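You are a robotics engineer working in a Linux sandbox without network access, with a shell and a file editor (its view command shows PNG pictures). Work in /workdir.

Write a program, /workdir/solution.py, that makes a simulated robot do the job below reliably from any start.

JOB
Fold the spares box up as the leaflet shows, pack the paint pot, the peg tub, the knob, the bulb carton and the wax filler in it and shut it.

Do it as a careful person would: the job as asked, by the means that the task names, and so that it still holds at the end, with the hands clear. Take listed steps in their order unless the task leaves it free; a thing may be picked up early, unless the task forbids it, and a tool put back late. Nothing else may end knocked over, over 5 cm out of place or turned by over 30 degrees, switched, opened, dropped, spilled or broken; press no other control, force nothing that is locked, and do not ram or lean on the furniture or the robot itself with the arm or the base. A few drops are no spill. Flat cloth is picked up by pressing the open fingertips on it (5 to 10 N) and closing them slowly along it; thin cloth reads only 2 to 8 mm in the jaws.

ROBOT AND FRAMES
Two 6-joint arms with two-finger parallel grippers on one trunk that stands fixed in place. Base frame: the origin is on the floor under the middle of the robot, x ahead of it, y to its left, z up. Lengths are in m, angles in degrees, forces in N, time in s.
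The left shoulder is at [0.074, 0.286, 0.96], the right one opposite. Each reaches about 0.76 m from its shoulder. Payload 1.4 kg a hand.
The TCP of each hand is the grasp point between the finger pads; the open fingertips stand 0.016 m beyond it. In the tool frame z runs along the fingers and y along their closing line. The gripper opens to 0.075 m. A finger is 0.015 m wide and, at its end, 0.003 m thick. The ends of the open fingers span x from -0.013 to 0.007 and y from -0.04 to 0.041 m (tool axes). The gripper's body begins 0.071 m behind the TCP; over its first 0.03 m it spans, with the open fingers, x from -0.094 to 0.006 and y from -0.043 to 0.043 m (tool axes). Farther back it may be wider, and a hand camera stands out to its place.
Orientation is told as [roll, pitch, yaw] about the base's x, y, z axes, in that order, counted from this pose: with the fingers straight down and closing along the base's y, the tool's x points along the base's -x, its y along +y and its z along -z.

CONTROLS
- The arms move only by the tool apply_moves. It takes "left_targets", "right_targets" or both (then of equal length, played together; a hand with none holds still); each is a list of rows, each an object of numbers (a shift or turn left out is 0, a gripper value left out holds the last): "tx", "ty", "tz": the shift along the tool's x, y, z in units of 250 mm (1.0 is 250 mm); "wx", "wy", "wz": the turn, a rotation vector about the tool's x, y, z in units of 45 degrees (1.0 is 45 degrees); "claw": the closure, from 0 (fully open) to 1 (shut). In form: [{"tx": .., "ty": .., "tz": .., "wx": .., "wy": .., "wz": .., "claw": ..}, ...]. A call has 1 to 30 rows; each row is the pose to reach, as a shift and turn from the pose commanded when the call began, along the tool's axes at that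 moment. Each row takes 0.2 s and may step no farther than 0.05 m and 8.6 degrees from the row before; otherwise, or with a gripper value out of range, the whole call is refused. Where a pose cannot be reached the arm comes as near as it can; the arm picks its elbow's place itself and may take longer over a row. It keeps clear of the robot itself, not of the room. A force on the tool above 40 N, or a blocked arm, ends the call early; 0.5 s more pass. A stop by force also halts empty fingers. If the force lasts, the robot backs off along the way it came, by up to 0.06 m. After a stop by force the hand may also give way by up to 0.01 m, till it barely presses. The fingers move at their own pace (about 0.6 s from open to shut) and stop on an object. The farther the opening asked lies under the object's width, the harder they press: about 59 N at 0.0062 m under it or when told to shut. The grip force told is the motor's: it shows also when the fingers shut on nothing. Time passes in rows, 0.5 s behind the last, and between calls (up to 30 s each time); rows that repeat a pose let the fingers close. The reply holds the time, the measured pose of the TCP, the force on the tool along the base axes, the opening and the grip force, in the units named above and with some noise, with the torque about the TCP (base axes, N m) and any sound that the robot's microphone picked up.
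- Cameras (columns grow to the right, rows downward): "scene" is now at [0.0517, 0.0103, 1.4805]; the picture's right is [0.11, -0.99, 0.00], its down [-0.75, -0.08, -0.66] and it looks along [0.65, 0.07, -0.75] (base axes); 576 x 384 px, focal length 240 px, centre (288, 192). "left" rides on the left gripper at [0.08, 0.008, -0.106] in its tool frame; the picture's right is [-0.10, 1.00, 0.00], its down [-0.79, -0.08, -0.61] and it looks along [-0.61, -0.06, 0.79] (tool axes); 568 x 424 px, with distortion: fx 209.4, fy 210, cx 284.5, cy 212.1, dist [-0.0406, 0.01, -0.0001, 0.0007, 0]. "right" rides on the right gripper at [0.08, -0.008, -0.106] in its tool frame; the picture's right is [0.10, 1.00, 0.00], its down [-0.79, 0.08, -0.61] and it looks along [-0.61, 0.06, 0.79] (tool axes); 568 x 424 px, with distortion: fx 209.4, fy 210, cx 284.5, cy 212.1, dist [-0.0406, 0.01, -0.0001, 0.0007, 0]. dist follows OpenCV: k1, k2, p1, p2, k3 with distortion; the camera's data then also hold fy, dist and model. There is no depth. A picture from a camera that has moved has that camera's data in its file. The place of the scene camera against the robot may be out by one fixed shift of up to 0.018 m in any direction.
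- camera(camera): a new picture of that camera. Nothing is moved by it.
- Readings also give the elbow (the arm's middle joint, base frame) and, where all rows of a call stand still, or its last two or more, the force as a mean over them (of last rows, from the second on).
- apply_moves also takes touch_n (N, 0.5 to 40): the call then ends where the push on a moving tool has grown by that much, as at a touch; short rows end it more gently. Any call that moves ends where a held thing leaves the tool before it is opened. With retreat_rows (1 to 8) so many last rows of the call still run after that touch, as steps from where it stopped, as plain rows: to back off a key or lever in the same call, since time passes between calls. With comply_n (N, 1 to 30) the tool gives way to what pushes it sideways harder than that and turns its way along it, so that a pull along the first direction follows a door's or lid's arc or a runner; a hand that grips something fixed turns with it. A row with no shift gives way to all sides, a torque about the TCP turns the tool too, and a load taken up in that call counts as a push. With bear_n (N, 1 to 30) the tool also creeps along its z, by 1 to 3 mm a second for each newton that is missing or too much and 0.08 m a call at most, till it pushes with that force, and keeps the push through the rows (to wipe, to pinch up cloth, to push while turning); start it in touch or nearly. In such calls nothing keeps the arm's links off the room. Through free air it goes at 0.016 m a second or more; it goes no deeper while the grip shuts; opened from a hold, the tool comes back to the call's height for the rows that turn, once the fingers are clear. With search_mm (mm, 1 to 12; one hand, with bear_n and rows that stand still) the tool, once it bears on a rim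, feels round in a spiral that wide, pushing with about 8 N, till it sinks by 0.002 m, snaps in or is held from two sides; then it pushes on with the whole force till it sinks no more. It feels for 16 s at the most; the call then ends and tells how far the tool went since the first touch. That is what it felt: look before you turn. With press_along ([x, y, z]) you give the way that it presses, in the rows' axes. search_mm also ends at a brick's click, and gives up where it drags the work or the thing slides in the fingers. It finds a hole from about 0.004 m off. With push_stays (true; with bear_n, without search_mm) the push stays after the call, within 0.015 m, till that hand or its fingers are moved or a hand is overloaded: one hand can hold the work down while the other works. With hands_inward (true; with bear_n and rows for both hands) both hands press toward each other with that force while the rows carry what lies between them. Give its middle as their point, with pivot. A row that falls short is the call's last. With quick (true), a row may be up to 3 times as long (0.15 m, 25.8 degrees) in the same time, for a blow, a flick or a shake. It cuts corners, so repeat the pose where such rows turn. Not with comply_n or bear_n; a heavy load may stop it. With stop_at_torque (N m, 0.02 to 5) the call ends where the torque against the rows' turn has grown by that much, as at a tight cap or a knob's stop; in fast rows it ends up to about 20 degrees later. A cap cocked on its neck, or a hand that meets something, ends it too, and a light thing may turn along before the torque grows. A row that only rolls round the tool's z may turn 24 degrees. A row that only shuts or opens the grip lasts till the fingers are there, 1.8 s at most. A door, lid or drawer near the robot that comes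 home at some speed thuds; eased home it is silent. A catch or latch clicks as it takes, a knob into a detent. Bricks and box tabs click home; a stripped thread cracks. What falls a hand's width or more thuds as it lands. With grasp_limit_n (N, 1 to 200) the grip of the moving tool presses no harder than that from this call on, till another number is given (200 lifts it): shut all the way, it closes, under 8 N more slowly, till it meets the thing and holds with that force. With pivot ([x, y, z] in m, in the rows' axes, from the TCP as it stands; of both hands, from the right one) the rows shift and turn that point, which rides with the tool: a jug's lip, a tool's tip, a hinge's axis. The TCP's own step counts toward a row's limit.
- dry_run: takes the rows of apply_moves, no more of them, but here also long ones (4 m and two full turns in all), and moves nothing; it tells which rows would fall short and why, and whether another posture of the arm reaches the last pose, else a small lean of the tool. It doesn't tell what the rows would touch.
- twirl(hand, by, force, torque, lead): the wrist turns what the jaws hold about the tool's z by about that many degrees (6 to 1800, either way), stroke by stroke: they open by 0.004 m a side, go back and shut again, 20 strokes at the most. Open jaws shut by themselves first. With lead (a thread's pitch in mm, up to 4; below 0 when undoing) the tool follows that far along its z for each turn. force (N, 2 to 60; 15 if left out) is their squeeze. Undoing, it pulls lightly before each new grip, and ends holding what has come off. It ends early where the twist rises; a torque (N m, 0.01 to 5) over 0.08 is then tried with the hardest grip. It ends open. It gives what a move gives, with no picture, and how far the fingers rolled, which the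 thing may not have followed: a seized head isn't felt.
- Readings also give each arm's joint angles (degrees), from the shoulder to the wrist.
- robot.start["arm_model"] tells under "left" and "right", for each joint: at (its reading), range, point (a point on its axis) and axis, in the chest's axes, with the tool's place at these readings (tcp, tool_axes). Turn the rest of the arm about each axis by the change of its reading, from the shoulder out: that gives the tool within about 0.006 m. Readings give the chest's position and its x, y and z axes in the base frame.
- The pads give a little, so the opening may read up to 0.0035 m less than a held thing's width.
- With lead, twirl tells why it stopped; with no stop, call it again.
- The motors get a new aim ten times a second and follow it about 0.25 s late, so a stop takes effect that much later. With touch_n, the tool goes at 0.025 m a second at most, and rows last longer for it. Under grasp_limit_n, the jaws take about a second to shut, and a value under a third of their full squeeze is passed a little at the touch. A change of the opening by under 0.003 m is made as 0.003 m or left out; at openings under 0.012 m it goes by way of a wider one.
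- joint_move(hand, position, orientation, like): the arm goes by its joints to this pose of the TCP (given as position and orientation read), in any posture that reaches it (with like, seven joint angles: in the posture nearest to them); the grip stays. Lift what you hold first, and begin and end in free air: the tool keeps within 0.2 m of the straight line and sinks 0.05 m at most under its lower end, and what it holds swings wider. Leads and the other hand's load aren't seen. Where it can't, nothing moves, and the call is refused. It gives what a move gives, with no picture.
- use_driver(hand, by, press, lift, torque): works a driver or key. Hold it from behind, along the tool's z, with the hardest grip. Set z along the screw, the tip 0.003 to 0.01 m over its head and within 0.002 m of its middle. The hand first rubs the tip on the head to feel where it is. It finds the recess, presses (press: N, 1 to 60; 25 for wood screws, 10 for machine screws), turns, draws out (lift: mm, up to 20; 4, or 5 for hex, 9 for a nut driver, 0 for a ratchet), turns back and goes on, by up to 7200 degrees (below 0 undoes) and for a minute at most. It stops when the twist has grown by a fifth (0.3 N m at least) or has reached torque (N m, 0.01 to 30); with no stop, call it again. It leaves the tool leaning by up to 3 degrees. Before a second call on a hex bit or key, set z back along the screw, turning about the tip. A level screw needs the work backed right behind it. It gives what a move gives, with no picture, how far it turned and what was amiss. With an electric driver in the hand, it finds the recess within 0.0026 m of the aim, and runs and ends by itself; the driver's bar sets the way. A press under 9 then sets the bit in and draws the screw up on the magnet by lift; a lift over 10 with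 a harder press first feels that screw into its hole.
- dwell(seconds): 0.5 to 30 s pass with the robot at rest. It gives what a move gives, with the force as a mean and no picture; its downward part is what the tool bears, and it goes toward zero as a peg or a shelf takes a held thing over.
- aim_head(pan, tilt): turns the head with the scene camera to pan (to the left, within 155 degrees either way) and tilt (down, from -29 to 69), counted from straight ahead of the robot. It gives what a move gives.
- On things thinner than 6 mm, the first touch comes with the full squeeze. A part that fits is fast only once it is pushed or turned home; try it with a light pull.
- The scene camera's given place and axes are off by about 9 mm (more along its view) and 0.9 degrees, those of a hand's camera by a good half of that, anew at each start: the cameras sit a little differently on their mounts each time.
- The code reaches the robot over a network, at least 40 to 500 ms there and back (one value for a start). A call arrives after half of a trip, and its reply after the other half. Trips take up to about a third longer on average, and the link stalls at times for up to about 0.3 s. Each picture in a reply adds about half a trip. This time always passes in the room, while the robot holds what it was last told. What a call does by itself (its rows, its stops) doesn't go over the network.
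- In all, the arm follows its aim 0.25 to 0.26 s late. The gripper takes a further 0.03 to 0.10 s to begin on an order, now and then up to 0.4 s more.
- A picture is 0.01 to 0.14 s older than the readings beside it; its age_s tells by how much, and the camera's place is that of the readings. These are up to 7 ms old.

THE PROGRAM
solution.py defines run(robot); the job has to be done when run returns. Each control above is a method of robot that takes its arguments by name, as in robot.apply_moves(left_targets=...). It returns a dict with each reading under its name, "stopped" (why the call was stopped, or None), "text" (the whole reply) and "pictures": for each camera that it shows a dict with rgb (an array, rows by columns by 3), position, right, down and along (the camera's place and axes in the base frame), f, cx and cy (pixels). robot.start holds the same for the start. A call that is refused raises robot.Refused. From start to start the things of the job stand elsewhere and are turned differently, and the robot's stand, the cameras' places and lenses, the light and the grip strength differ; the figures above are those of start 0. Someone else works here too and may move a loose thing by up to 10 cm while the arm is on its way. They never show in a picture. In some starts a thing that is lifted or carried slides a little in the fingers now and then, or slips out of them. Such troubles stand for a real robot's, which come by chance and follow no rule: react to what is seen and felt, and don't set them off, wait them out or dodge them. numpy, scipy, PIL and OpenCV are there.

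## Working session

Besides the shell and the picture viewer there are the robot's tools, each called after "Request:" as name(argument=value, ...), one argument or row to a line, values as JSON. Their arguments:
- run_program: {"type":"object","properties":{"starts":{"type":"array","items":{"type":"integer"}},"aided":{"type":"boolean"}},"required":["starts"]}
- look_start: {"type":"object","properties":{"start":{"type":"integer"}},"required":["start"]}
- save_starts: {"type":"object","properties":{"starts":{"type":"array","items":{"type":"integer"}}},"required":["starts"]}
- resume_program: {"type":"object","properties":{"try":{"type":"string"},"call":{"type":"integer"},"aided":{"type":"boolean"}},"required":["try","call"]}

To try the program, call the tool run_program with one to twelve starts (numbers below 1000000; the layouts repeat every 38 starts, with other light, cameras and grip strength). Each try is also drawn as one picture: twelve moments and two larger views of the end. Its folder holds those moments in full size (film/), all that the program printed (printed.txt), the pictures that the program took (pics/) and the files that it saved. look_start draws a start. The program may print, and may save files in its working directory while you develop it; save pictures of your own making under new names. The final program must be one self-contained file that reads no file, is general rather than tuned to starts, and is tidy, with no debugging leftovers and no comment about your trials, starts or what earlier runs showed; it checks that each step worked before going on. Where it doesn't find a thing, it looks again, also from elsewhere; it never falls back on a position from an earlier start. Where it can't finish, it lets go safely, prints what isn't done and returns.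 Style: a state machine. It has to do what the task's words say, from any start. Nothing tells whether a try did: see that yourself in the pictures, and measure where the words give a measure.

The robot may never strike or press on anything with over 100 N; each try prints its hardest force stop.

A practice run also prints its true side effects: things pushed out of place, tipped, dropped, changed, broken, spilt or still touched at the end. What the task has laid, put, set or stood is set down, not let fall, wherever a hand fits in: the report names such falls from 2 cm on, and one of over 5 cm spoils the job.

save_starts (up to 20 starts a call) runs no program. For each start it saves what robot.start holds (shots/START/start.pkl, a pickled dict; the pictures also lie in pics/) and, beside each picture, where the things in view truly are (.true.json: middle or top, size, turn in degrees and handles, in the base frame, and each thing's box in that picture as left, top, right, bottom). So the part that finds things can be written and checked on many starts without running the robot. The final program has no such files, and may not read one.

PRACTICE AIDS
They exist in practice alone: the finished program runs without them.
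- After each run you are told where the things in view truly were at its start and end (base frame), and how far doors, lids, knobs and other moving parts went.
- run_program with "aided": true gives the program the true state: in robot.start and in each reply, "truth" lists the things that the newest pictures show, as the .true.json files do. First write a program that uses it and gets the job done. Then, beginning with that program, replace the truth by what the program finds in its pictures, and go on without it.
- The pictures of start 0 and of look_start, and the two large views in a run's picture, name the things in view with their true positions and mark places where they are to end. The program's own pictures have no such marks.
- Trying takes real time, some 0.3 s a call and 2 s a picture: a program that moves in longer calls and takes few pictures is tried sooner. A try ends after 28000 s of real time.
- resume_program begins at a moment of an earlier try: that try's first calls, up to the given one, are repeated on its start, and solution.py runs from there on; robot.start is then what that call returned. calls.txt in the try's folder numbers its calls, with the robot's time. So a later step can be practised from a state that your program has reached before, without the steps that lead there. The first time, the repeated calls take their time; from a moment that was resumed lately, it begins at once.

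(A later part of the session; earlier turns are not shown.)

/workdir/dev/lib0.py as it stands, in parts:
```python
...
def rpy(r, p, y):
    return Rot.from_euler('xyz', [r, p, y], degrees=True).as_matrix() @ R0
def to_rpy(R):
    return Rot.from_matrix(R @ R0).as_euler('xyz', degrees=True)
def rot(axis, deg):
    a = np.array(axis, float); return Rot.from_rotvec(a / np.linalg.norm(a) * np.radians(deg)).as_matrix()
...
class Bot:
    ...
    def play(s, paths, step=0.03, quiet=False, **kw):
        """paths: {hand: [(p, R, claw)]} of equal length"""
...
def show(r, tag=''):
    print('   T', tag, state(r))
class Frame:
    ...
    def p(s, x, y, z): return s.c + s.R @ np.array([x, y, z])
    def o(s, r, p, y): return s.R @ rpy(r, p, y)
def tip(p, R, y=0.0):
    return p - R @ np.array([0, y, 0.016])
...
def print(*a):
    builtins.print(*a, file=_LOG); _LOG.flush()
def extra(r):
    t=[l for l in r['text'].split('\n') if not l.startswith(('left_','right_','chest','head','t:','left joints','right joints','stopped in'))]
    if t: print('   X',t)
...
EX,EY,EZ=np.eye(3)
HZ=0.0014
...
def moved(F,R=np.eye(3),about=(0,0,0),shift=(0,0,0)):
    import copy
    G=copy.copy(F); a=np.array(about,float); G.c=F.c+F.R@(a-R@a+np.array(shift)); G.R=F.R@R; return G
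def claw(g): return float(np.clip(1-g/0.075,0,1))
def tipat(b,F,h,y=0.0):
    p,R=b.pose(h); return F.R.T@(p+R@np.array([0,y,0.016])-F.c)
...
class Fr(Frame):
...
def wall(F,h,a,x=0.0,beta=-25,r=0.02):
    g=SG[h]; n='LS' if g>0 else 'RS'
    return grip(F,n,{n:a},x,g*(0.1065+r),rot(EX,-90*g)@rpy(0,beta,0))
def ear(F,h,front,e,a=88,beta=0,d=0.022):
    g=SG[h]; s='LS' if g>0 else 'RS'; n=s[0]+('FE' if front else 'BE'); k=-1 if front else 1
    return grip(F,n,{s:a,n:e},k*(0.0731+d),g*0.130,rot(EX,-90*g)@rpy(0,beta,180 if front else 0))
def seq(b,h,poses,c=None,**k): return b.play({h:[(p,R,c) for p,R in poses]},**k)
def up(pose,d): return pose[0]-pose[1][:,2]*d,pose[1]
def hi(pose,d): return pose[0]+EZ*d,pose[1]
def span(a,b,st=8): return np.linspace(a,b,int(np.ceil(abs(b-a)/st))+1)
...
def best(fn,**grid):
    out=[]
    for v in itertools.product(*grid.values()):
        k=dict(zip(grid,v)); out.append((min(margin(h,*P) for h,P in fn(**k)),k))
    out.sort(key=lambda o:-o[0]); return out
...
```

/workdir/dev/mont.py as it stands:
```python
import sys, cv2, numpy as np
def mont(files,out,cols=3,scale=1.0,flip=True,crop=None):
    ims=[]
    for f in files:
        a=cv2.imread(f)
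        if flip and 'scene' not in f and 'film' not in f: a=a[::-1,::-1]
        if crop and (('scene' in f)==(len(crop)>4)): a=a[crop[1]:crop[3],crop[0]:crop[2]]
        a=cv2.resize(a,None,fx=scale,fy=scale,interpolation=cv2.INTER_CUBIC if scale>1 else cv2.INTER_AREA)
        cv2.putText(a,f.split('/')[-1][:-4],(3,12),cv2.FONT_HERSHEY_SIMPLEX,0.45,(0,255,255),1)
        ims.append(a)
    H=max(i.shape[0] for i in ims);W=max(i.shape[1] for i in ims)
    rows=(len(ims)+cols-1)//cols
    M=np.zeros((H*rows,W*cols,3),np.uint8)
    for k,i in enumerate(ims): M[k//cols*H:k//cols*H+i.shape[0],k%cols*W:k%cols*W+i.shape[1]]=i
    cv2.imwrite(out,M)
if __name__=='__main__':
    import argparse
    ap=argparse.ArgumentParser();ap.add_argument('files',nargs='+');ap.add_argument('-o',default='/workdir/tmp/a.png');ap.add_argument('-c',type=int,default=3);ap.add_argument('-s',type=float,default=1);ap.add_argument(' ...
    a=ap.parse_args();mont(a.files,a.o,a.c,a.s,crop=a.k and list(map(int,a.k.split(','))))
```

Request:
resume_program(
  try="029_start14",
  call=214,
  aided=true,
)

```text
start 14: the program ran to its end; ended at 543 s after 65 calls; force stops 0; side effects: spares left side is still touched; picture: runs/031_start14/film.png
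truly, at the start (base frame, m): spares box middle [0.395, 0.037, 0.741], turned -74.0 degrees; paint pot middle [0.708, -0.201, 0.77], turned -90.0 degrees; spares box inside top [0.396, 0.037, 0.743], turned -74.0 degrees; peg tub middle [0.686, -0.285, 0.765], turned -90.0 degrees; knob middle [0.621, -0.201, 0.766], turned -90.0 degrees; bulb carton middle [0.591, -0.283, 0.768], turned -82.0 degrees; wax filler middle [0.518, -0.221, 0.762], turned -95.0 degrees; spares box wall top middle [0.272, 0.002, 0.741], turned to -0.0 degrees (shut 90.0, open 0.0); spares box front wall middle [0.298, 0.009, 0.741], turned to -0.0 degrees (shut 90.0, open 0.0); spares box inner wall middle [0.247, -0.006, 0.741], turned to 0.0 degrees (shut 90.0, open 0.0); spares box left front ear middle [0.26, 0.133, 0.741], turned to -0.0 degrees (shut 90.0, open 0.0); spares box right front ear middle [0.332, -0.116, 0.741], turned to -0.0 degrees (shut 90.0, open 0.0); spares box left side middle [0.358, 0.162, 0.741], turned to 0.0 degrees (shut 90.0, open 0.0); spares box right side middle [0.431, -0.088, 0.741], turned to 0.0 degrees (shut 90.0, open 0.0); spares box back wall middle [0.491, 0.065, 0.741], turned to -0.0 degrees (shut 90.0, open 0.0); spares box left back ear middle [0.454, 0.189, 0.741], turned to 0.0 degrees (shut 90.0, open 0.0)
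truly, at the end (base frame, m): spares box middle [0.391, 0.015, 0.742], turned -90.0 degrees; paint pot middle [0.708, -0.201, 0.77], turned -90.0 degrees; spares box inside top [0.393, 0.015, 0.744], turned -90.0 degrees; peg tub middle [0.686, -0.285, 0.765], turned -90.0 degrees; knob middle [0.621, -0.201, 0.766], turned -90.0 degrees; bulb carton middle [0.591, -0.283, 0.768], turned -82.0 degrees; wax filler middle [0.518, -0.221, 0.762], turned -95.0 degrees; spares box left side middle [0.391, 0.125, 0.766], turned to 82.4 degrees (shut 90.0, open 0.0); spares box right back ear middle [0.469, -0.072, 0.771], turned to 78.9 degrees (shut 90.0, open 0.0); spares box left front ear middle [0.313, 0.096, 0.77], turned to 80.7 degrees (shut 90.0, open 0.0); spares box left back ear middle [0.468, 0.099, 0.769], turned to 81.3 degrees (shut 90.0, open 0.0); spares box right side middle [0.391, -0.097, 0.764], turned to 75.2 degrees (shut 90.0, open 0.0); spares box back wall middle [0.491, 0.015, 0.742], turned to -0.1 degrees (shut 90.0, open 0.0); spares box front wall middle [0.291, 0.015, 0.742], turned to 0.5 degrees (shut 90.0, open 0.0); spares box right lid wing middle [0.59, -0.104, 0.742], turned to 1.3 degrees (shut 90.0, open 0.0); spares box wall top middle [0.264, 0.015, 0.742], turned to 1.2 degrees (shut 90.0, open 0.0)
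truly, parts that move: spares box wall top turns from 90 (shut) to 0 (open) degrees: -0 at the start, -0 to 1.4 on the way, 1.2 at the end; spares box front wall turns from 90 (shut) to 0 (open) degrees: -0 at the start, -0 to 2.2 on the way, 0.5 at the end; spares box inner wall turns from 90 (shut) to 0 (open) degrees: 0 at the start, 0 to 1.1 on the way, 1 at the end; spares box left front ear turns from 90 (shut) to 0 (open) degrees: -0 at the start, -0.7 to 138 on the way, 80.7 at the end; spares box right front ear turns from 90 (shut) to 0 (open) degrees: -0 at the start, -1.3 to 4.4 on the way, 1.3 at the end; spares box left side turns from 90 (shut) to 0 (open) degrees: 0 at the start, 0 to 84.3 on the way, 82.4 at the end; spares box right side turns from 90 (shut) to 0 (open) degrees: 0 at the start, 0 to 124.9 on the way, 75.2 at the end; spares box back wall turns from 90 (shut) to 0 (open) degrees: -0 at the start, -1.1 to 0.9 on the way, -0.1 at the end
```

```bash
cd /workdir; cat runs/031_start14/log.txt
```

```text
449 r [436 -60 777] lag [ 0  1 -1] [1 0 0] F [-1 -1  1] g1.9  ([0.419, 0.042, 0.742], -81.0, 0) FW=1 IW=1 LS=78 RBE=-1 RFE=-1 RW=1 RS=86 WT=1
29.665959164549577 {'beta': 0}
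455 l [315 134 786] lag [-7  3 -5] [1 2 0] F [ 0 -1  0] g2.2  ([0.418, 0.043, 0.742], -80.0, 0) FW=1 IW=1 LFE=44 LS=73 RBE=-1 RFE=-1 RS=86 WT=1
456 l [318 132 786] lag [-2 -4 -3] [0 1 0] F [-2  2  1] g2.2  ([0.42, 0.043, 0.742], -81.0, 0) FW=1 IW=1 LFE=45 LS=74 RBE=-1 RFE=-1 RS=86 WT=1
458 l [330 128 787] lag [ 2 -4 -2] [-1  0  0] F [-1  1  1] g2.2  ([0.419, 0.041, 0.742], -81.0, 0) FW=1 IW=1 LFE=89 LS=75 RBE=-1 RFE=-1 RS=86 WT=1
460 l [341 135 786] lag [ 6 -1 -2] [ 0 -1  1] F [ 1 -2 -1] g2.2  ([0.419, 0.041, 0.742], -80.0, 0) FW=1 IW=1 LFE=138 LS=75 RBE=-1 RFE=-1 RS=86 WT=1
   T  FW=1 IW=1 LFE=138 LS=75 RBE=-1 RFE=-1 RS=86 WT=1
471 l [328 137 833] lag [ 0 -1  1] [0 0 0] F [-1  0 -2] g22.1  ([0.42, 0.041, 0.742], -81.0, 0) FW=1 IW=1 LFE=81 LS=75 RFE=-1 RS=86 WT=1
   T  FW=1 IW=1 LFE=81 LS=75 RFE=-1 RS=86 WT=1
8.93862641755797 {'beta': 0}
475 l [494 159 789] lag [ 0  7 -8] [2 0 0] F [0 0 2] g2.2  ([0.422, 0.043, 0.742], -81.0, 0) FW=1 LBE=45 LW=1 LS=72 RBE=-1 RFE=-1 RS=86
476 l [492 156 789] lag [-1 -1 -5] [1 0 0] F [-2  1  2] g2.2  ([0.421, 0.042, 0.742], -80.0, 0) FW=1 LBE=46 LW=1 LS=73 RBE=-1 RFE=-1 RS=86
478 l [478 145 791] lag [-1  2 -6] [ 0  0 -1] F [ 3 -1  3] g2.2  ([0.421, 0.042, 0.742], -81.0, 0) FW=1 LBE=89 LFE=81 LW=1 LS=74 RBE=-1 RFE=-1 RS=86
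480 l [464 151 788] lag [-5  1 -5] [ 0  1 -1] F [1 0 1] g2.2  ([0.423, 0.043, 0.742], -82.0, 0) FW=1 LBE=139 LFE=81 LW=1 LS=75 RFE=-1 RS=86 WT=1
   T  FW=1 LBE=139 LFE=81 LW=1 LS=75 RFE=-1 RS=86 WT=1
492 l [475 158 832] lag [1 1 2] [0 0 0] F [ 0  0 -2] g21.9  ([0.421, 0.041, 0.742], -81.0, 0) FW=1 LBE=81 LFE=81 LW=1 LS=74 RBE=-1 RFE=-1 RS=86
   T  FW=1 LBE=81 LFE=81 LW=1 LS=74 RBE=-1 RFE=-1 RS=86
496 l [398 150 778] lag [ 1  2 -2] [1 0 0] F [ 0  0 -1] g2.2  ([0.422, 0.041, 0.742], -81.0, 0) FW=1 LBE=81 LFE=81 LS=80 RBE=-1 RFE=-1 RS=86 WT=1
501 l [382 128 779] lag [-1  2 -3] [1 0 0] F [0 1 0] g2.2  ([0.389, 0.02, 0.742], -90.0, 0) FW=1 LBE=81 LFE=81 LS=84 RBE=-1 RFE=-1 RS=80 WT=1
22.220517943179672 {'beta': -10}
507 r [304 -84 786] lag [-7 -7 -5] [-1  2 -1] F [-1  0  2] g0.0  FW=1 IW=1 LBE=81 LFE=81 LS=84 RFE=3 RS=96 WT=1
508 r [301 -87 780] lag [1 4 3] [1 0 0] F [-2 -2  1] g0.0  FW=1 IW=1 LBE=81 LFE=81 LS=84 RFE=4 RS=94 WT=1
510 r [304 -87 780] lag [12 10  4] [ 2 -2  0] F [-1 -2  2] g0.0  ([0.39, 0.021, 0.742], -90.0, 0) IW=1 LBE=81 LFE=81 LS=84 RFE=4 RS=102 WT=1
512 r [326 -89 780] lag [4 5 2] [ 2 -1  0] F [-2 -1  1] g0.0  ([0.39, 0.022, 0.742], -90.0, 0) IW=1 LBE=81 LFE=81 LS=84 RFE=1 RS=98 WT=1
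   T  IW=1 LBE=81 LFE=81 LS=84 RFE=1 RS=98 WT=1
523 r [ 314 -101  825] lag [0 3 5] [2 0 0] F [ 0  1 -1] g21.9  ([0.387, 0.022, 0.742], -91.0, 0) IW=1 LBE=81 LFE=81 LS=84 RFE=1 RS=81 WT=1
   T  IW=1 LBE=81 LFE=81 LS=84 RFE=1 RS=81 WT=1
8.99055147524031 {'beta': 0}
527 r [484 -80 789] lag [  0 -10  -8] [-1  0  0] F [1 3 3] g2.2  ([0.389, 0.017, 0.742], -91.0, 0) BW=-1 LBE=81 LFE=81 LS=83 RBE=43 RW=1 RS=75
528 r [481 -78 790] lag [-4 -3 -6] [-1  0  0] F [2 1 2] g2.2  ([0.388, 0.016, 0.742], -91.0, 0) LBE=81 LFE=81 LS=83 RBE=43 RW=1 RS=75
530 r [464 -68 791] lag [-2 -7 -6] [-1  1  0] F [-3  0  3] g2.2  ([0.387, 0.016, 0.742], -90.0, 0) LBE=81 LFE=81 LS=83 RBE=87 RW=1 RS=75
532 r [451 -73 792] lag [ -6 -10  -9] [-1  2  0] F [0 3 4] g2.2  ([0.392, 0.013, 0.743], -87.0, 1) BW=1 LBE=81 LFE=81 LS=82 RBE=135 RFE=1 RW=1 RS=75
   T  BW=1 LBE=81 LFE=81 LS=82 RBE=135 RFE=1 RW=1 RS=76
543 r [462 -88 828] lag [2 1 6] [1 0 0] F [ 1  2 -1] g21.9  ([0.391, 0.015, 0.742], -90.0, 0) LBE=81 LFE=81 LS=82 RBE=79 RW=1 RS=75 WT=1
   T  LBE=81 LFE=81 LS=82 RBE=79 RW=1 RS=75 WT=1
```

```bash
cd /workdir; ls runs/031_start14/pics | grep png | tr '\n' ' '; python3 dev/mont.py $(ls runs/031_start14/pics/*left.png | sed -n '1p;4p') $(ls runs/031_start14/pics/*right.png | sed -n '1p;4p') -c 2
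```

```text
260_scene.png 264_scene.png 266_left.png 270_left.png 273_left.png 277_scene.png 279_left.png 283_left.png 286_left.png 290_scene.png 291_scene.png 299_scene.png 301_right.png 305_right.png 308_right.png 312_scene.png 314_right.png 318_right.png 321_right.png 325_scene.png 
```

View /workdir/tmp/a.png

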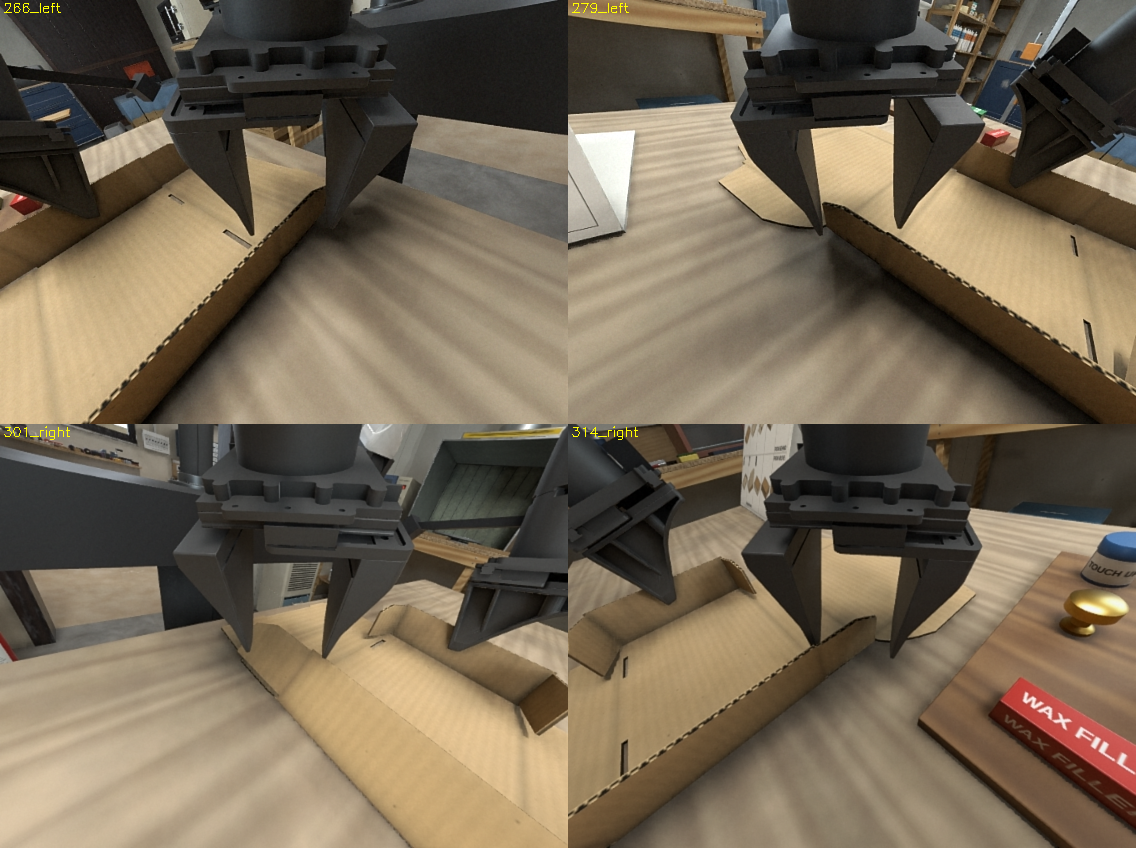

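```bash
cd /workdir
cat >> dev/lib0.py <<'E'
def regrip(b,h):
    P=b.cmd[h]; seq(b,h,[P],0.75,quiet=True); return seq(b,h,[P],1)
def do_ear(b,F,h,front,top=140):
    e0=45; a=76
    def fn(beta): return [(h,P) for P in [hi(ear(F,h,front,e0,a,beta),0.055)]+[ear(F,h,front,e,a,beta) for e in (e0,90,top)]]
    m,k=best(fn,beta=[0,-10,10,-20,20])[0]; print(m,k); beta=k['beta']
    E=lambda e:ear(F,h,front,e,a,beta)
    P=(E(0)[0],E(e0)[1])
    seq(b,h,[hi(b.cmd[h],0.02),hi(P,0.055),up(P,0.04),P],0.05,quiet=True); seq(b,h,[(E(15)[0],P[1])],1)
    seq(b,h,[E(e) for e in span(e0,top)]); b.r.dwell(seconds=6)
    seq(b,h,[E(e) for e in span(130,85)],quiet=True)
    P=b.cmd[h]; seq(b,h,[P],0.7,quiet=True); seq(b,h,[up(P,0.05)])
E
cat dev/lib0.py - > solution.py <<'E'
def run(robot):
    b = Bot(robot)
    cam=lambda c: robot.camera(camera=c)
    L,Rr='left','right'
    F=Frame(cam('scene')); do_ear(b,F,Rr,1)
    seq(b,Rr,[hi(b.cmd[Rr],0.04),(np.array([0.33,-0.25,0.92]),rpy(0,0,90))],quiet=True)
    F=Frame(cam('scene'))
    P=b.cmd[L]; seq(b,L,[P],0.7,quiet=True); seq(b,L,[wall(F,L,84,0.01,15)],quiet=True); seq(b,L,[b.cmd[L]],1)
    def at(t): return wall(moved(F,rot(EY,-t),(-0.0766,0,HZ),(0.09*t/85,0,-0.004*min(1,t/10))),L,89,0.01,15)
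    for a0,a1 in ((0,15),(15,35),(35,60),(60,85)):
        seq(b,L,[at(t) for t in span(a0,a1)]); show(cam('scene'))
    show(robot.dwell(seconds=6))
    seq(b,L,[at(t) for t in span(85,0)]); regrip(b,L); show(cam('scene'))
E
HOME_POSE=1 python3 dev/fake.py 14 solution.py "d['spares box'].update(centre=[.391,.015,.74],yaw=-90)">/dev/null 2>&1; tail -3 log.txt
```

```text
23 l [405 122 777] lag [0 0 0] [0 0 0] F [0 0 1] g0.0  
25 l [405 122 777] lag [0 0 0] [0 0 0] F [0 0 1] g0.0  
   T  
```

Request:
resume_program(
  try="031_start14",
  call=279,
  aided=true,
)

```text
start 14: the program ran to its end; ended at 584 s after 26 calls; force stops 0; side effects: spares left side is still touched; picture: runs/032_start14/film.png
truly, at the start (base frame, m): spares box middle [0.395, 0.037, 0.741], turned -74.0 degrees; paint pot middle [0.708, -0.201, 0.77], turned -90.0 degrees; spares box inside top [0.396, 0.037, 0.743], turned -74.0 degrees; peg tub middle [0.686, -0.285, 0.765], turned -90.0 degrees; knob middle [0.621, -0.201, 0.766], turned -90.0 degrees; bulb carton middle [0.591, -0.283, 0.768], turned -82.0 degrees; wax filler middle [0.518, -0.221, 0.762], turned -95.0 degrees; spares box wall top middle [0.272, 0.002, 0.741], turned to -0.0 degrees (shut 90.0, open 0.0); spares box front wall middle [0.298, 0.009, 0.741], turned to -0.0 degrees (shut 90.0, open 0.0); spares box inner wall middle [0.247, -0.006, 0.741], turned to 0.0 degrees (shut 90.0, open 0.0); spares box left front ear middle [0.26, 0.133, 0.741], turned to -0.0 degrees (shut 90.0, open 0.0); spares box right front ear middle [0.332, -0.116, 0.741], turned to -0.0 degrees (shut 90.0, open 0.0); spares box left side middle [0.358, 0.162, 0.741], turned to 0.0 degrees (shut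 90.0, open 0.0); spares box right side middle [0.431, -0.088, 0.741], turned to 0.0 degrees (shut 90.0, open 0.0); spares box back wall middle [0.491, 0.065, 0.741], turned to -0.0 degrees (shut 90.0, open 0.0); spares box left back ear middle [0.454, 0.189, 0.741], turned to 0.0 degrees (shut 90.0, open 0.0)
truly, at the end (base frame, m): spares box middle [0.392, 0.021, 0.742], turned -92.0 degrees; paint pot middle [0.708, -0.201, 0.77], turned -90.0 degrees; spares box inside top [0.394, 0.021, 0.743], turned -92.0 degrees; peg tub middle [0.686, -0.285, 0.765], turned -90.0 degrees; knob middle [0.621, -0.201, 0.766], turned -90.0 degrees; bulb carton middle [0.591, -0.283, 0.768], turned -82.0 degrees; wax filler middle [0.518, -0.221, 0.762], turned -95.0 degrees; spares box left side middle [0.396, 0.127, 0.765], turned to 90.4 degrees (shut 90.0, open 0.0); spares box left back ear middle [0.473, 0.098, 0.765], turned to 81.2 degrees (shut 90.0, open 0.0); spares box left front ear middle [0.32, 0.101, 0.765], turned to 86.8 degrees (shut 90.0, open 0.0); spares box back wall middle [0.493, 0.017, 0.741], turned to 0.0 degrees (shut 90.0, open 0.0); spares box front wall middle [0.298, 0.025, 0.757], turned to 40.0 degrees (shut 90.0, open 0.0); spares box wall top middle [0.277, 0.025, 0.774], turned to 1.1 degrees (shut 90.0, open 0.0); spares box inner wall middle [0.258, 0.026, 0.792], turned to 0.9 degrees (shut 90.0, open 0.0); spares box left lid wing middle [0.595, 0.134, 0.742], turned to 1.3 degrees (shut 90.0, open 0.0); spares box right back ear middle [0.467, -0.073, 0.773], turned to 78.6 degrees (shut 90.0, open 0.0)
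truly, parts that move: spares box wall top turns from 90 (shut) to 0 (open) degrees: -0 at the start, -0 to 2.3 on the way, 1.1 at the end; spares box front wall turns from 90 (shut) to 0 (open) degrees: -0 at the start, -0 to 77.2 on the way, 40 at the end; spares box inner wall turns from 90 (shut) to 0 (open) degrees: 0 at the start, 0 to 1.1 on the way, 0.9 at the end; spares box left front ear turns from 90 (shut) to 0 (open) degrees: -0 at the start, -0.7 to 138 on the way, 86.8 at the end; spares box right front ear turns from 90 (shut) to 0 (open) degrees: -0 at the start, -1.3 to 121.3 on the way, 70.6 at the end; spares box left side turns from 90 (shut) to 0 (open) degrees: 0 at the start, 0 to 91.8 on the way, 90.4 at the end; spares box right side turns from 90 (shut) to 0 (open) degrees: 0 at the start, 0 to 124.9 on the way, 67.2 at the end; spares box back wall turns from 90 (shut) to 0 (open) degrees: -0 at the start, -1.3 to 5.6 on the way, 0 at the end
```

```bash
cd /workdir; tail -2 runs/031_start14/calls.txt; cat runs/032_start14/log.txt
```

```text
278 543.2 s apply_moves
279 543.2 s camera
21.16087245772593 {'beta': -10}
547 r [312 -89 793] lag [-13  -7 -13] [-3  3 -1] F [-2  0  4] g3.0  ([0.393, 0.016, 0.742], -89.0, 0) IW=1 LBE=81 LFE=81 LS=83 RFE=48 RS=68 WT=1
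550 r [321 -85 791] lag [12 -4 -9] [  0   2 -15] F [-8 -1  5] g3.0  ([0.397, 0.015, 0.744], -95.0, 1) FW=1 IW=1 LBE=81 LFE=81 LS=82 RBE=79 RFE=120 RS=72 WT=1
561 r [ 318 -104  831] lag [-1  1 -1] [0 0 0] F [-1  1 -1] g22.1  ([0.394, 0.017, 0.744], -91.0, 2) BW=1 FW=1 LBE=81 LFE=81 LS=84 RBE=79 RFE=71 RS=67 WT=1
566 l [406 129 777] lag [ 4 -2  0] [-1  0  0] F [-1 -1  0] g1.9  ([0.393, 0.02, 0.742], -92.0, 0) IW=1 LBE=81 LFE=81 LW=1 LS=86 RBE=79 WT=1
568 l [400 128 795] lag [13 -4  0] [-1 -4  0] F [ 3 -2  0] g1.9  ([0.392, 0.023, 0.759], -92.0, 11) BW=-1 FW=9 IW=1 LBE=81 LFE=81 LW=1 LS=90 RBE=79 WT=2
   T  BW=-1 FW=9 IW=1 LBE=81 LFE=81 LW=1 LS=90 RBE=79 WT=2
569 l [385 126 816] lag [25 -2  2] [ 0 -6  2] F [1 0 4] g2.2  ([0.386, 0.021, 0.78], -93.0, 28) BW=-1 FW=26 IW=1 LBE=81 LFE=82 LW=1 LS=89 RS=67 WT=2
   T  BW=-1 FW=26 IW=1 LBE=81 LFE=82 LW=1 LS=89 RS=67 WT=2
571 l [391 125 832] lag [ 6 -1  2] [-1 -2  1] F [-2 -1  4] g2.2  ([0.403, 0.021, 0.8], -95.0, 50) BW=-1 FW=50 IW=1 LBE=81 LFE=88 LW=1 LS=91 RS=67 WT=1
   T  BW=-1 FW=50 IW=1 LBE=81 LFE=88 LW=1 LS=91 RS=67 WT=1
572 l [383 122 837] lag [-1  2 -6] [0 1 1] F [0 0 5] g1.9  ([0.408, 0.016, 0.818], -95.0, 78) BW=-1 FW=77 IW=1 LBE=81 LFE=89 LW=1 LS=92 RBE=79 WT=1
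   T  ([0.408, 0.016, 0.817], -95.0, 78) BW=-1 FW=77 IW=1 LBE=81 LFE=89 LW=1 LS=92 RBE=79 WT=1
   T  BW=-1 FW=77 IW=1 LBE=81 LFE=89 LW=1 LS=92 RBE=79 WT=1
582 l [411 127 783] lag [-1 -3 -6] [-1  1  0] F [-4  2  2] g1.9  ([0.396, 0.021, 0.749], -92.0, 6) BW=6 FW=42 IW=1 LBE=81 LFE=87 LW=1 LS=91 RBE=79 WT=1
584 l [408 126 781] lag [ 2 -3 -4] [-1  0  1] F [-1  1  2] g1.9  ([0.392, 0.021, 0.742], -92.0, 0) FW=40 IW=1 LBE=81 LFE=87 LW=1 LS=90 RBE=79 WT=1
   T  FW=40 IW=1 LBE=81 LFE=87 LW=1 LS=90 RBE=79 WT=1
```

```bash
cd /workdir
tail -1 runs/032_start14/calls.txt; cat dev/lib0.py - > solution.py <<'E'
def run(robot):
    b = Bot(robot)
    cam=lambda c: robot.camera(camera=c)
    L,Rr='left','right'
    F=Fr(0.42,0.02,0); seq(b,L,[wall(F,L,91,0.01,15)],quiet=True); regrip(b,L)
    F=Frame(cam('scene'))
    def at(X,z,gap,pit=0):
        R=F.o(0,pit,0)@rot(EZ,-90); y=gap/2*np.sign(R[:,1]@F.R[:,0])
        return tip(F.p(X,-0.03,z),R,y),R,claw(gap)
    def go(*P): r=b.play({Rr:list(P)},step=0.012); print('     tip',tipat(b,F,Rr)); return r
    b.play({Rr:[at(-0.175,0.13,0),at(-0.175,0.055,0)]},quiet=True)
    go(at(-0.15,0.06,0),at(-0.12,0.08,0)); go(at(-0.095,0.086,0.0)); go(at(-0.075,0.086,0.0)); cam(Rr)
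    for t in (20,45,70,90):
        go(at(-0.0735+0.036*np.sin(np.radians(t)),0.05+0.036*np.cos(np.radians(t)),0.05 if t>30 else 0)); cam(Rr)
    for z in (0.04,0.03,0.02,0.012): go(at(-0.043,z,0.05)); cam(Rr)
    cam('scene')
E
HOME_POSE=1 python3 dev/fake.py 14 solution.py "d['spares box'].update(centre=[.42,.02,.74],yaw=-90)">/dev/null 2>&1; tail -3 log.txt; python3 -c "
exec(open('dev/lib0.py').read())
import sys; sys.stdout.write(str(to_rpy(rpy(0,0,0)@rot(EZ,-90))))"
```

```text
305 584.0 s camera
     tip [-0.068 -0.03   0.02 ]
24 r [352 -10 768] lag [0 0 0] [0 0 0] F [ 0 -1  0] g50.0  
     tip [-0.068 -0.03   0.012]
[ 0.  0. 90.]
```

Request:
resume_program(
  try="032_start14",
  call=305,
  aided=true,
)

```text
start 14: the program ran to its end; ended at 602 s after 22 calls; force stops 0; side effects: spares inner is still touched; spares left side is still touched; picture: runs/033_start14/film.png
truly, at the start (base frame, m): spares box middle [0.395, 0.037, 0.741], turned -74.0 degrees; paint pot middle [0.708, -0.201, 0.77], turned -90.0 degrees; spares box inside top [0.396, 0.037, 0.743], turned -74.0 degrees; peg tub middle [0.686, -0.285, 0.765], turned -90.0 degrees; knob middle [0.621, -0.201, 0.766], turned -90.0 degrees; bulb carton middle [0.591, -0.283, 0.768], turned -82.0 degrees; wax filler middle [0.518, -0.221, 0.762], turned -95.0 degrees; spares box wall top middle [0.272, 0.002, 0.741], turned to -0.0 degrees (shut 90.0, open 0.0); spares box front wall middle [0.298, 0.009, 0.741], turned to -0.0 degrees (shut 90.0, open 0.0); spares box inner wall middle [0.247, -0.006, 0.741], turned to 0.0 degrees (shut 90.0, open 0.0); spares box left front ear middle [0.26, 0.133, 0.741], turned to -0.0 degrees (shut 90.0, open 0.0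); spares box right front ear middle [0.332, -0.116, 0.741], turned to -0.0 degrees (shut 90.0, open 0.0); spares box left side middle [0.358, 0.162, 0.741], turned to 0.0 degrees (shut 90.0, open 0.0); spares box right side middle [0.431, -0.088, 0.741], turned to 0.0 degrees (shut 90.0, open 0.0); spares box back wall middle [0.491, 0.065, 0.741], turned to -0.0 degrees (shut 90.0, open 0.0); spares box left back ear middle [0.454, 0.189, 0.741], turned to 0.0 degrees (shut 90.0, open 0.0)
truly, at the end (base frame, m): spares box middle [0.419, 0.019, 0.742], turned -89.0 degrees; paint pot middle [0.708, -0.201, 0.77], turned -90.0 degrees; spares box inside top [0.42, 0.019, 0.743], turned -89.0 degrees; peg tub middle [0.686, -0.285, 0.765], turned -90.0 degrees; knob middle [0.621, -0.201, 0.766], turned -90.0 degrees; bulb carton middle [0.591, -0.283, 0.768], turned -82.0 degrees; wax filler middle [0.518, -0.221, 0.762], turned -95.0 degrees; spares box left side middle [0.417, 0.125, 0.765], turned to 90.8 degrees (shut 90.0, open 0.0); spares box wall top middle [0.346, 0.018, 0.789], turned to 77.0 degrees (shut 90.0, open 0.0); spares box inner wall middle [0.372, 0.018, 0.79], turned to 11.9 degrees (shut 90.0, open 0.0); spares box right front ear middle [0.354, -0.062, 0.767], turned to 105.4 degrees (shut 90.0, open 0.0); spares box front wall middle [0.342, 0.018, 0.765], turned to 90.6 degrees (shut 90.0, open 0.0); spares box left back ear middle [0.495, 0.1, 0.765], turned to 81.2 degrees (shut 90.0, open 0.0); spares box left front ear middle [0.345, 0.095, 0.765], turned to 90.6 degrees (shut 90.0, open 0.0); spares box right side middle [0.42, -0.089, 0.765], turned to 86.9 degrees (shut 90.0, open 0.0); spares box back wall middle [0.519, 0.02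, 0.742], turned to -0.1 degrees (shut 90.0, open 0.0)
truly, parts that move: spares box wall top turns from 90 (shut) to 0 (open) degrees: -0 at the start, -0 to 77 on the way, 77 at the end; spares box front wall turns from 90 (shut) to 0 (open) degrees: -0 at the start, -0 to 90.7 on the way, 90.6 at the end; spares box inner wall turns from 90 (shut) to 0 (open) degrees: 0 at the start, 0 to 12.9 on the way, 11.9 at the end; spares box left front ear turns from 90 (shut) to 0 (open) degrees: -0 at the start, -0 to 91.3 on the way, 90.6 at the end; spares box right front ear turns from 90 (shut) to 0 (open) degrees: -0 at the start, -0 to 121.3 on the way, 105.4 at the end; spares box left side turns from 90 (shut) to 0 (open) degrees: 0 at the start, 0 to 91.8 on the way, 90.8 at the end; spares box right side turns from 90 (shut) to 0 (open) degrees: 0 at the start, 0 to 86.9 on the way, 86.9 at the end; spares box back wall turns from 90 (shut) to 0 (open) degrees: -0 at the start, -1.3 to 5.6 on the way, -0.1 at the end
```

```bash
cd /workdir; cat runs/033_start14/log.txt; python3 dev/mont.py runs/033_start14/pics/*right.png -c 3 -s 0.7
```

```text
587 l [429 123 783] lag [ 5  3 -6] [ 1 -1  1] F [ 0  0 -1] g1.9  ([0.413, 0.018, 0.742], -91.0, 0) FW=39 IW=1 LBE=81 LFE=87 LW=1 LS=91 RBE=78 WT=1
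592 r [284 -12 841] lag [ 8  2 -5] [ 0 -1  0] F [-2  0  2] g0.0  ([0.414, 0.017, 0.742], -91.0, 0) FW=61 IW=2 LBE=81 LFE=88 LS=91 RFE=76 RS=67 WT=3
     tip [-0.1285 -0.0317  0.0847]
594 r [308 -13 849] lag [ 9  2 -7] [ 0 -2  0] F [-3 -1  2] g0.0  FW=73 IW=4 LBE=81 LFE=89 LS=91 RFE=82 RS=67 WT=4
     tip [-0.1044 -0.0326  0.0928]
594 r [328 -13 849] lag [10  2 -7] [ 0 -2  0] F [-3 -1  2] g0.0  FW=83 IW=5 LBE=81 LFE=89 LS=91 RFE=86 RS=67 WT=6
     tip [-0.0854 -0.0324  0.0934]
596 r [342 -14 845] lag [ 9  3 -5] [ 0 -2  0] F [-2 -1  1] g0.0  FW=90 IW=6 LBE=81 LFE=90 LS=91 RFE=92 RS=67 WT=7
     tip [-0.0707 -0.033   0.0892]
597 r [329 -13 840] lag [11  2 -8] [ 0 -2  0] F [-5 -3  3] g50.2  ([0.419, 0.019, 0.742], -89.0, 0) FW=91 IW=11 LBE=81 LFE=91 LS=91 RFE=96 RS=68 WT=16
     tip [-0.0844 -0.0327  0.0839]
598 r [333 -13 836] lag [ 15   2 -17] [ 0 -2  0] F [-4  0  5] g50.2  FW=91 IW=13 LBE=81 LFE=91 LS=91 RFE=98 RS=68 WT=21
     tip [-0.0804 -0.0326  0.0797]
599 r [342 -12 826] lag [  8   2 -20] [ 0 -1  0] F [-3  2  6] g50.2  FW=91 IW=13 LBE=81 LFE=91 LS=91 RFE=105 RS=72 WT=43
     tip [-0.0712 -0.0319  0.07  ]
600 r [345 -12 817] lag [ -1   1 -21] [0 1 0] F [-1 -1  6] g50.2  FW=91 IW=13 LBE=81 LFE=91 LS=91 RFE=109 RS=79 WT=59
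     tip [-0.067  -0.0312  0.0607]
601 r [347 -12 806] lag [ -3   1 -20] [0 1 0] F [0 0 6] g50.2  FW=91 IW=12 LBE=81 LFE=91 LS=91 RFE=105 RS=87 WT=76
     tip [-0.0649 -0.0309  0.0502]
   ODD ['right hand out of reach, approached as far as the arm can: row 1 (row 1: the arm would meet the other arm; short by 0.011 m and 0.0 degrees)']
```

View /workdir/tmp/a.png

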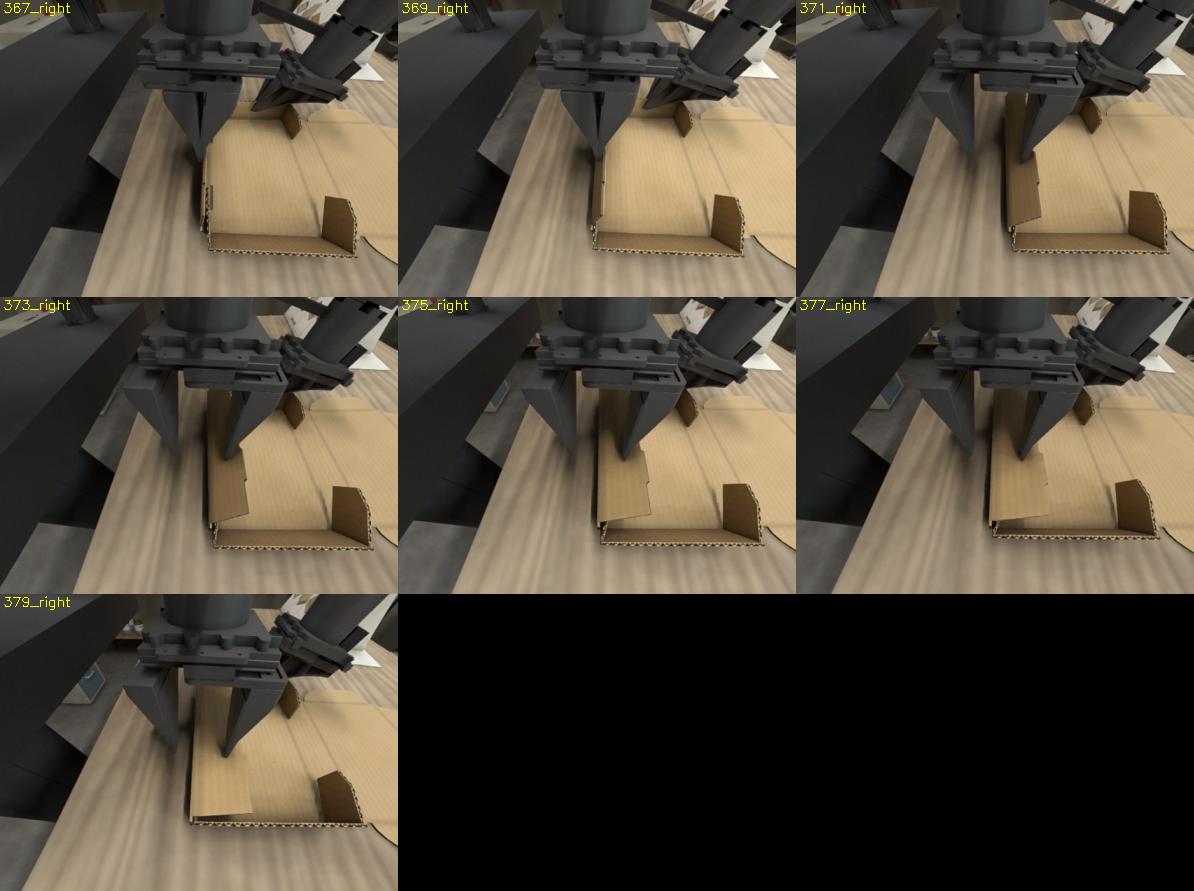

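```bash
cd /workdir; tail -5 runs/033_start14/calls.txt; cat dev/lib0.py - > solution.py <<'E'
def run(robot):
    b = Bot(robot)
    cam=lambda c: robot.camera(camera=c)
    L,Rr='left','right'
    F=Fr(0.414,0.017,-1)
    def at(X,z,gap,pit=0):
        R=F.o(0,pit,0)@rot(EZ,-90); y=gap/2*np.sign(R[:,1]@F.R[:,0])
        return tip(F.p(X,-0.03,z),R,y),R,claw(gap)
    b.cmd[Rr]=at(-0.043,0.03,0.05)[:2]
    def go(*P): r=b.play({Rr:list(P)},step=0.012); print('     tip',tipat(b,F,Rr)); return r
    P=b.cmd[L]; seq(b,L,[P],0.7); seq(b,L,[up(P,0.05),(np.array([0.36,0.3,0.9]),rpy(0,0,0))])
    for z in (0.02,0.01,0.0): go(at(-0.043,z,0.05)); cam(Rr)
    p,R=b.cmd[Rr]; p=p+EZ*0.012
    for g in (0.04,0.03,0.02,0.0): 
        r=go((p,R,claw(g))); cam(Rr); extra(r)
    go((p,R,0.5)); go((p+EZ*0.06,R,0.5)); show(cam('scene')); cam(Rr)
E
```

```text
323 599.8 s apply_moves
324 599.8 s camera
325 600.6 s apply_moves
326 600.7 s camera
327 601.5 s apply_moves
```

Request:
resume_program(
  try="033_start14",
  call=326,
  aided=true,
)

```text
start 14: the program crashed; ended at 602 s after 1 calls; force stops 0; side effects: spares inner is still touched; picture: runs/034_start14/film.png
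truly, at the start (base frame, m): spares box middle [0.395, 0.037, 0.741], turned -74.0 degrees; paint pot middle [0.708, -0.201, 0.77], turned -90.0 degrees; spares box inside top [0.396, 0.037, 0.743], turned -74.0 degrees; peg tub middle [0.686, -0.285, 0.765], turned -90.0 degrees; knob middle [0.621, -0.201, 0.766], turned -90.0 degrees; bulb carton middle [0.591, -0.283, 0.768], turned -82.0 degrees; wax filler middle [0.518, -0.221, 0.762], turned -95.0 degrees; spares box wall top middle [0.272, 0.002, 0.741], turned to -0.0 degrees (shut 90.0, open 0.0); spares box front wall middle [0.298, 0.009, 0.741], turned to -0.0 degrees (shut 90.0, open 0.0); spares box inner wall middle [0.247, -0.006, 0.741], turned to 0.0 degrees (shut 90.0, open 0.0); spares box left front ear middle [0.26, 0.133, 0.741], turned to -0.0 degrees (shut 90.0, open 0.0); spares box right front ear middle [0.332, -0.116, 0.741], turned to -0.0 degrees (shut 90.0, open 0.0); spares box left side middle [0.358, 0.162, 0.741], turned to 0.0 degrees (shut 90.0, open 0.0); spares box right side middle [0.431, -0.088, 0.741], turned to 0.0 degrees (shut 90.0, open 0.0); spares box back wall middle [0.491, 0.065, 0.741], turned to -0.0 degrees (shut 90.0, open 0.0); spares box left back ear middle [0.454, 0.189, 0.741], turned to 0.0 degrees (shut 90.0, open 0.0)
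truly, at the end (base frame, m): spares box middle [0.419, 0.019, 0.741], turned -89.0 degrees; paint pot middle [0.708, -0.201, 0.77], turned -90.0 degrees; spares box inside top [0.42, 0.019, 0.743], turned -89.0 degrees; peg tub middle [0.686, -0.285, 0.765], turned -90.0 degrees; knob middle [0.621, -0.201, 0.766], turned -90.0 degrees; bulb carton middle [0.591, -0.283, 0.768], turned -82.0 degrees; wax filler middle [0.518, -0.221, 0.762], turned -95.0 degrees; spares box left side middle [0.417, 0.125, 0.765], turned to 90.7 degrees (shut 90.0, open 0.0); spares box wall top middle [0.346, 0.018, 0.789], turned to 77.2 degrees (shut 90.0, open 0.0); spares box inner wall middle [0.372, 0.018, 0.79], turned to 11.8 degrees (shut 90.0, open 0.0); spares box right front ear middle [0.354, -0.062, 0.767], turned to 105.2 degrees (shut 90.0, open 0.0); spares box front wall middle [0.342, 0.018, 0.765], turned to 90.6 degrees (shut 90.0, open 0.0); spares box left back ear middle [0.495, 0.1, 0.765], turned to 81.2 degrees (shut 90.0, open 0.0); spares box left front ear middle [0.345, 0.095, 0.765], turned to 90.2 degrees (shut 90.0, open 0.0); spares box right side middle [0.42, -0.089, 0.765], turned to 86.9 degrees (shut 90.0, open 0.0); spares box back wall middle [0.519, 0.02, 0.741], turned to -0.0 degrees (shut 90.0, open 0.0)
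truly, parts that move: spares box wall top turns from 90 (shut) to 0 (open) degrees: -0 at the start, -0 to 77.2 on the way, 77.2 at the end; spares box front wall turns from 90 (shut) to 0 (open) degrees: -0 at the start, -0 to 90.7 on the way, 90.6 at the end; spares box inner wall turns from 90 (shut) to 0 (open) degrees: 0 at the start, 0 to 12.9 on the way, 11.8 at the end; spares box left front ear turns from 90 (shut) to 0 (open) degrees: -0 at the start, -0 to 91.3 on the way, 90.2 at the end; spares box right front ear turns from 90 (shut) to 0 (open) degrees: -0 at the start, -0 to 109.1 on the way, 105.2 at the end; spares box left side turns from 90 (shut) to 0 (open) degrees: 0 at the start, 0 to 90.9 on the way, 90.7 at the end; spares box right side turns from 90 (shut) to 0 (open) degrees: 0 at the start, 0 to 86.9 on the way, 86.9 at the end; spares box back wall turns from 90 (shut) to 0 (open) degrees: -0 at the start, -0.2 to 1.5 on the way, -0 at the end
Traceback (most recent call last):
  File "solution.py", line 196, in run
    P=b.cmd[L]; seq(b,L,[P],0.7); seq(b,L,[up(P,0.05),(np.array([0.36,0.3,0.9]),rpy(0,0,0))])
                                  ~~~^^^^^^^^^^^^^^^^^^^^^^^^^^^^^^^^^^^^^^^^^^^^^^^^^^^^^^^^
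  File "solution.py", line 155, in seq
    def seq(b,h,poses,c=None,**k): return b.play({h:[(p,R,c) for p,R in poses]},**k)
                                          ~~~~~~^^^^^^^^^^^^^^^^^^^^^^^^^^^^^^^^^^^^
  File "solution.py", line 65, in play
    print('UNREACHABLE', h, m, [(p, to_rpy(R), ik(h, p, R)) for p, R, c in dense[h] if margin(h, p, R) < 0][0]); raise RuntimeError('unreachable')
                                                                                                                 ^^^^^^^^^^^^^^^^^^^^^^^^^^^^^^^^^
RuntimeError: unreachable
```

```bash
cd /workdir; cat runs/034_start14/log.txt; python3 dev/mont.py runs/034_start14/pics/*right.png -c 3 -s 1.3 -k 200,150,520,400
```

```text
602 l [430 123 782] lag [0 0 0] [0 0 0] F [0 0 0] g22.1  ([0.419, 0.019, 0.741], -89.0, 0) FW=91 IW=12 LBE=81 LFE=90 LS=91 RFE=105 RS=87 WT=77
UNREACHABLE left -5.448533182406408 (array([0.4437, 0.1227, 0.8306]), array([ 0.5, 16. ,  0.7]), array([20.6312, 72.2299, 29.4527, 93.4485, 84.7137, 20.5583]))
```

View /workdir/tmp/a.png

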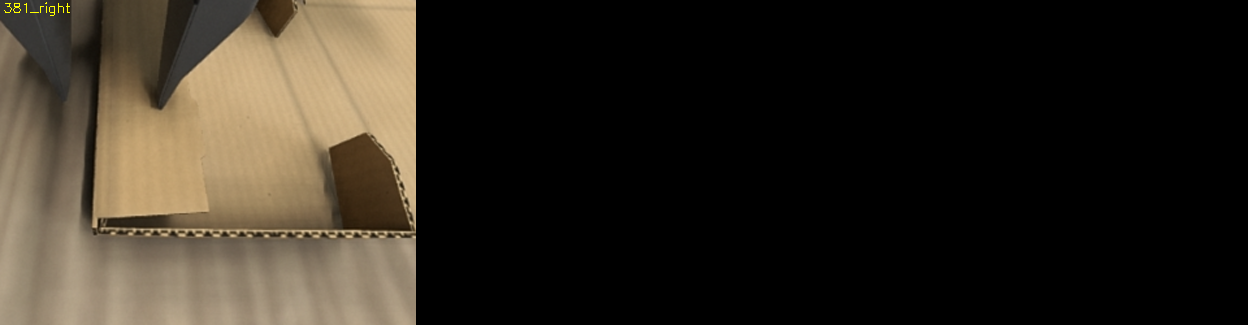

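```bash
cd /workdir; sed -i 's/seq(b,L,\[up(P,0.05),(np.array(\[0.36,0.3,0.9\]),rpy(0,0,0))\])/seq(b,L,[(P[0]+[0,0,0.05],rpy(0,5,0)),(np.array([0.36,0.3,0.88]),rpy(0,0,0))])/' solution.py
```

```text
(no output)
```

Request:
resume_program(
  try="033_start14",
  call=326,
  aided=true,
)

```text
start 14: the program ran to its end; ended at 608 s after 9 calls; force stops 0; side effects: spares front is still touched; spares inner is still touched; picture: runs/035_start14/film.png
truly, at the start (base frame, m): spares box middle [0.395, 0.037, 0.741], turned -74.0 degrees; paint pot middle [0.708, -0.201, 0.77], turned -90.0 degrees; spares box inside top [0.396, 0.037, 0.743], turned -74.0 degrees; peg tub middle [0.686, -0.285, 0.765], turned -90.0 degrees; knob middle [0.621, -0.201, 0.766], turned -90.0 degrees; bulb carton middle [0.591, -0.283, 0.768], turned -82.0 degrees; wax filler middle [0.518, -0.221, 0.762], turned -95.0 degrees; spares box wall top middle [0.272, 0.002, 0.741], turned to -0.0 degrees (shut 90.0, open 0.0); spares box front wall middle [0.298, 0.009, 0.741], turned to -0.0 degrees (shut 90.0, open 0.0); spares box inner wall middle [0.247, -0.006, 0.741], turned to 0.0 degrees (shut 90.0, open 0.0); spares box left front ear middle [0.26, 0.133, 0.741], turned to -0.0 degrees (shut 90.0, open 0.0); spares box right front ear middle [0.332, -0.116, 0.741], turned to -0.0 degrees (shut 90.0, open 0.0); spares box left side middle [0.358, 0.162, 0.741], turned to 0.0 degrees (shut 90.0, open 0.0); spares box right side middle [0.431, -0.088, 0.741], turned to 0.0 degrees (shut 90.0, open 0.0); spares box back wall middle [0.491, 0.065, 0.741], turned to -0.0 degrees (shut 90.0, open 0.0); spares box left back ear middle [0.454, 0.189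, 0.741], turned to 0.0 degrees (shut 90.0, open 0.0)
truly, at the end (base frame, m): spares box middle [0.417, 0.018, 0.742], turned -90.0 degrees; paint pot middle [0.708, -0.201, 0.77], turned -90.0 degrees; spares box inside top [0.419, 0.018, 0.743], turned -90.0 degrees; peg tub middle [0.686, -0.285, 0.765], turned -90.0 degrees; knob middle [0.621, -0.201, 0.766], turned -90.0 degrees; spares box inner wall middle [0.365, 0.018, 0.772], turned to 33.1 degrees (shut 90.0, open 0.0); spares box right front ear middle [0.344, -0.059, 0.765], turned to 90.0 degrees (shut 90.0, open 0.0); spares box wall top middle [0.344, 0.018, 0.788], turned to 98.1 degrees (shut 90.0, open 0.0); spares box front wall middle [0.34, 0.018, 0.765], turned to 90.5 degrees (shut 90.0, open 0.0); spares box right side middle [0.417, -0.088, 0.765], turned to 90.3 degrees (shut 90.0, open 0.0); spares box left front ear middle [0.343, 0.095, 0.765], turned to 90.0 degrees (shut 90.0, open 0.0); spares box right back ear middle [0.496, -0.062, 0.765], turned to 78.5 degrees (shut 90.0, open 0.0); spares box left side middle [0.417, 0.124, 0.765], turned to 90.4 degrees (shut 90.0, open 0.0); spares box back wall middle [0.517, 0.018, 0.742], turned to 0.1 degrees (shut 90.0, open 0.0); spares box left back ear middle [0.494, 0.098, 0.765], turned to 81.1 degrees (shut 90.0, open 0.0); spares box lid middle [0.612, 0.019, 0.741], turned to 0.0 degrees (shut 90.0, open 0.0)
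truly, parts that move: spares box wall top turns from 90 (shut) to 0 (open) degrees: -0 at the start, -0 to 98.3 on the way, 98.1 at the end; spares box front wall turns from 90 (shut) to 0 (open) degrees: -0 at the start, -0 to 90.6 on the way, 90.5 at the end; spares box inner wall turns from 90 (shut) to 0 (open) degrees: 0 at the start, 0 to 33.1 on the way, 33.1 at the end; spares box left front ear turns from 90 (shut) to 0 (open) degrees: -0 at the start, -0 to 91.1 on the way, 90 at the end; spares box right front ear turns from 90 (shut) to 0 (open) degrees: -0 at the start, -0 to 105.4 on the way, 90 at the end; spares box left side turns from 90 (shut) to 0 (open) degrees: 0 at the start, 0 to 90.8 on the way, 90.4 at the end; spares box right side turns from 90 (shut) to 0 (open) degrees: 0 at the start, 0 to 90.3 on the way, 90.3 at the end; spares box back wall turns from 90 (shut) to 0 (open) degrees: -0 at the start, -0.1 to 0.1 on the way, 0.1 at the end
```

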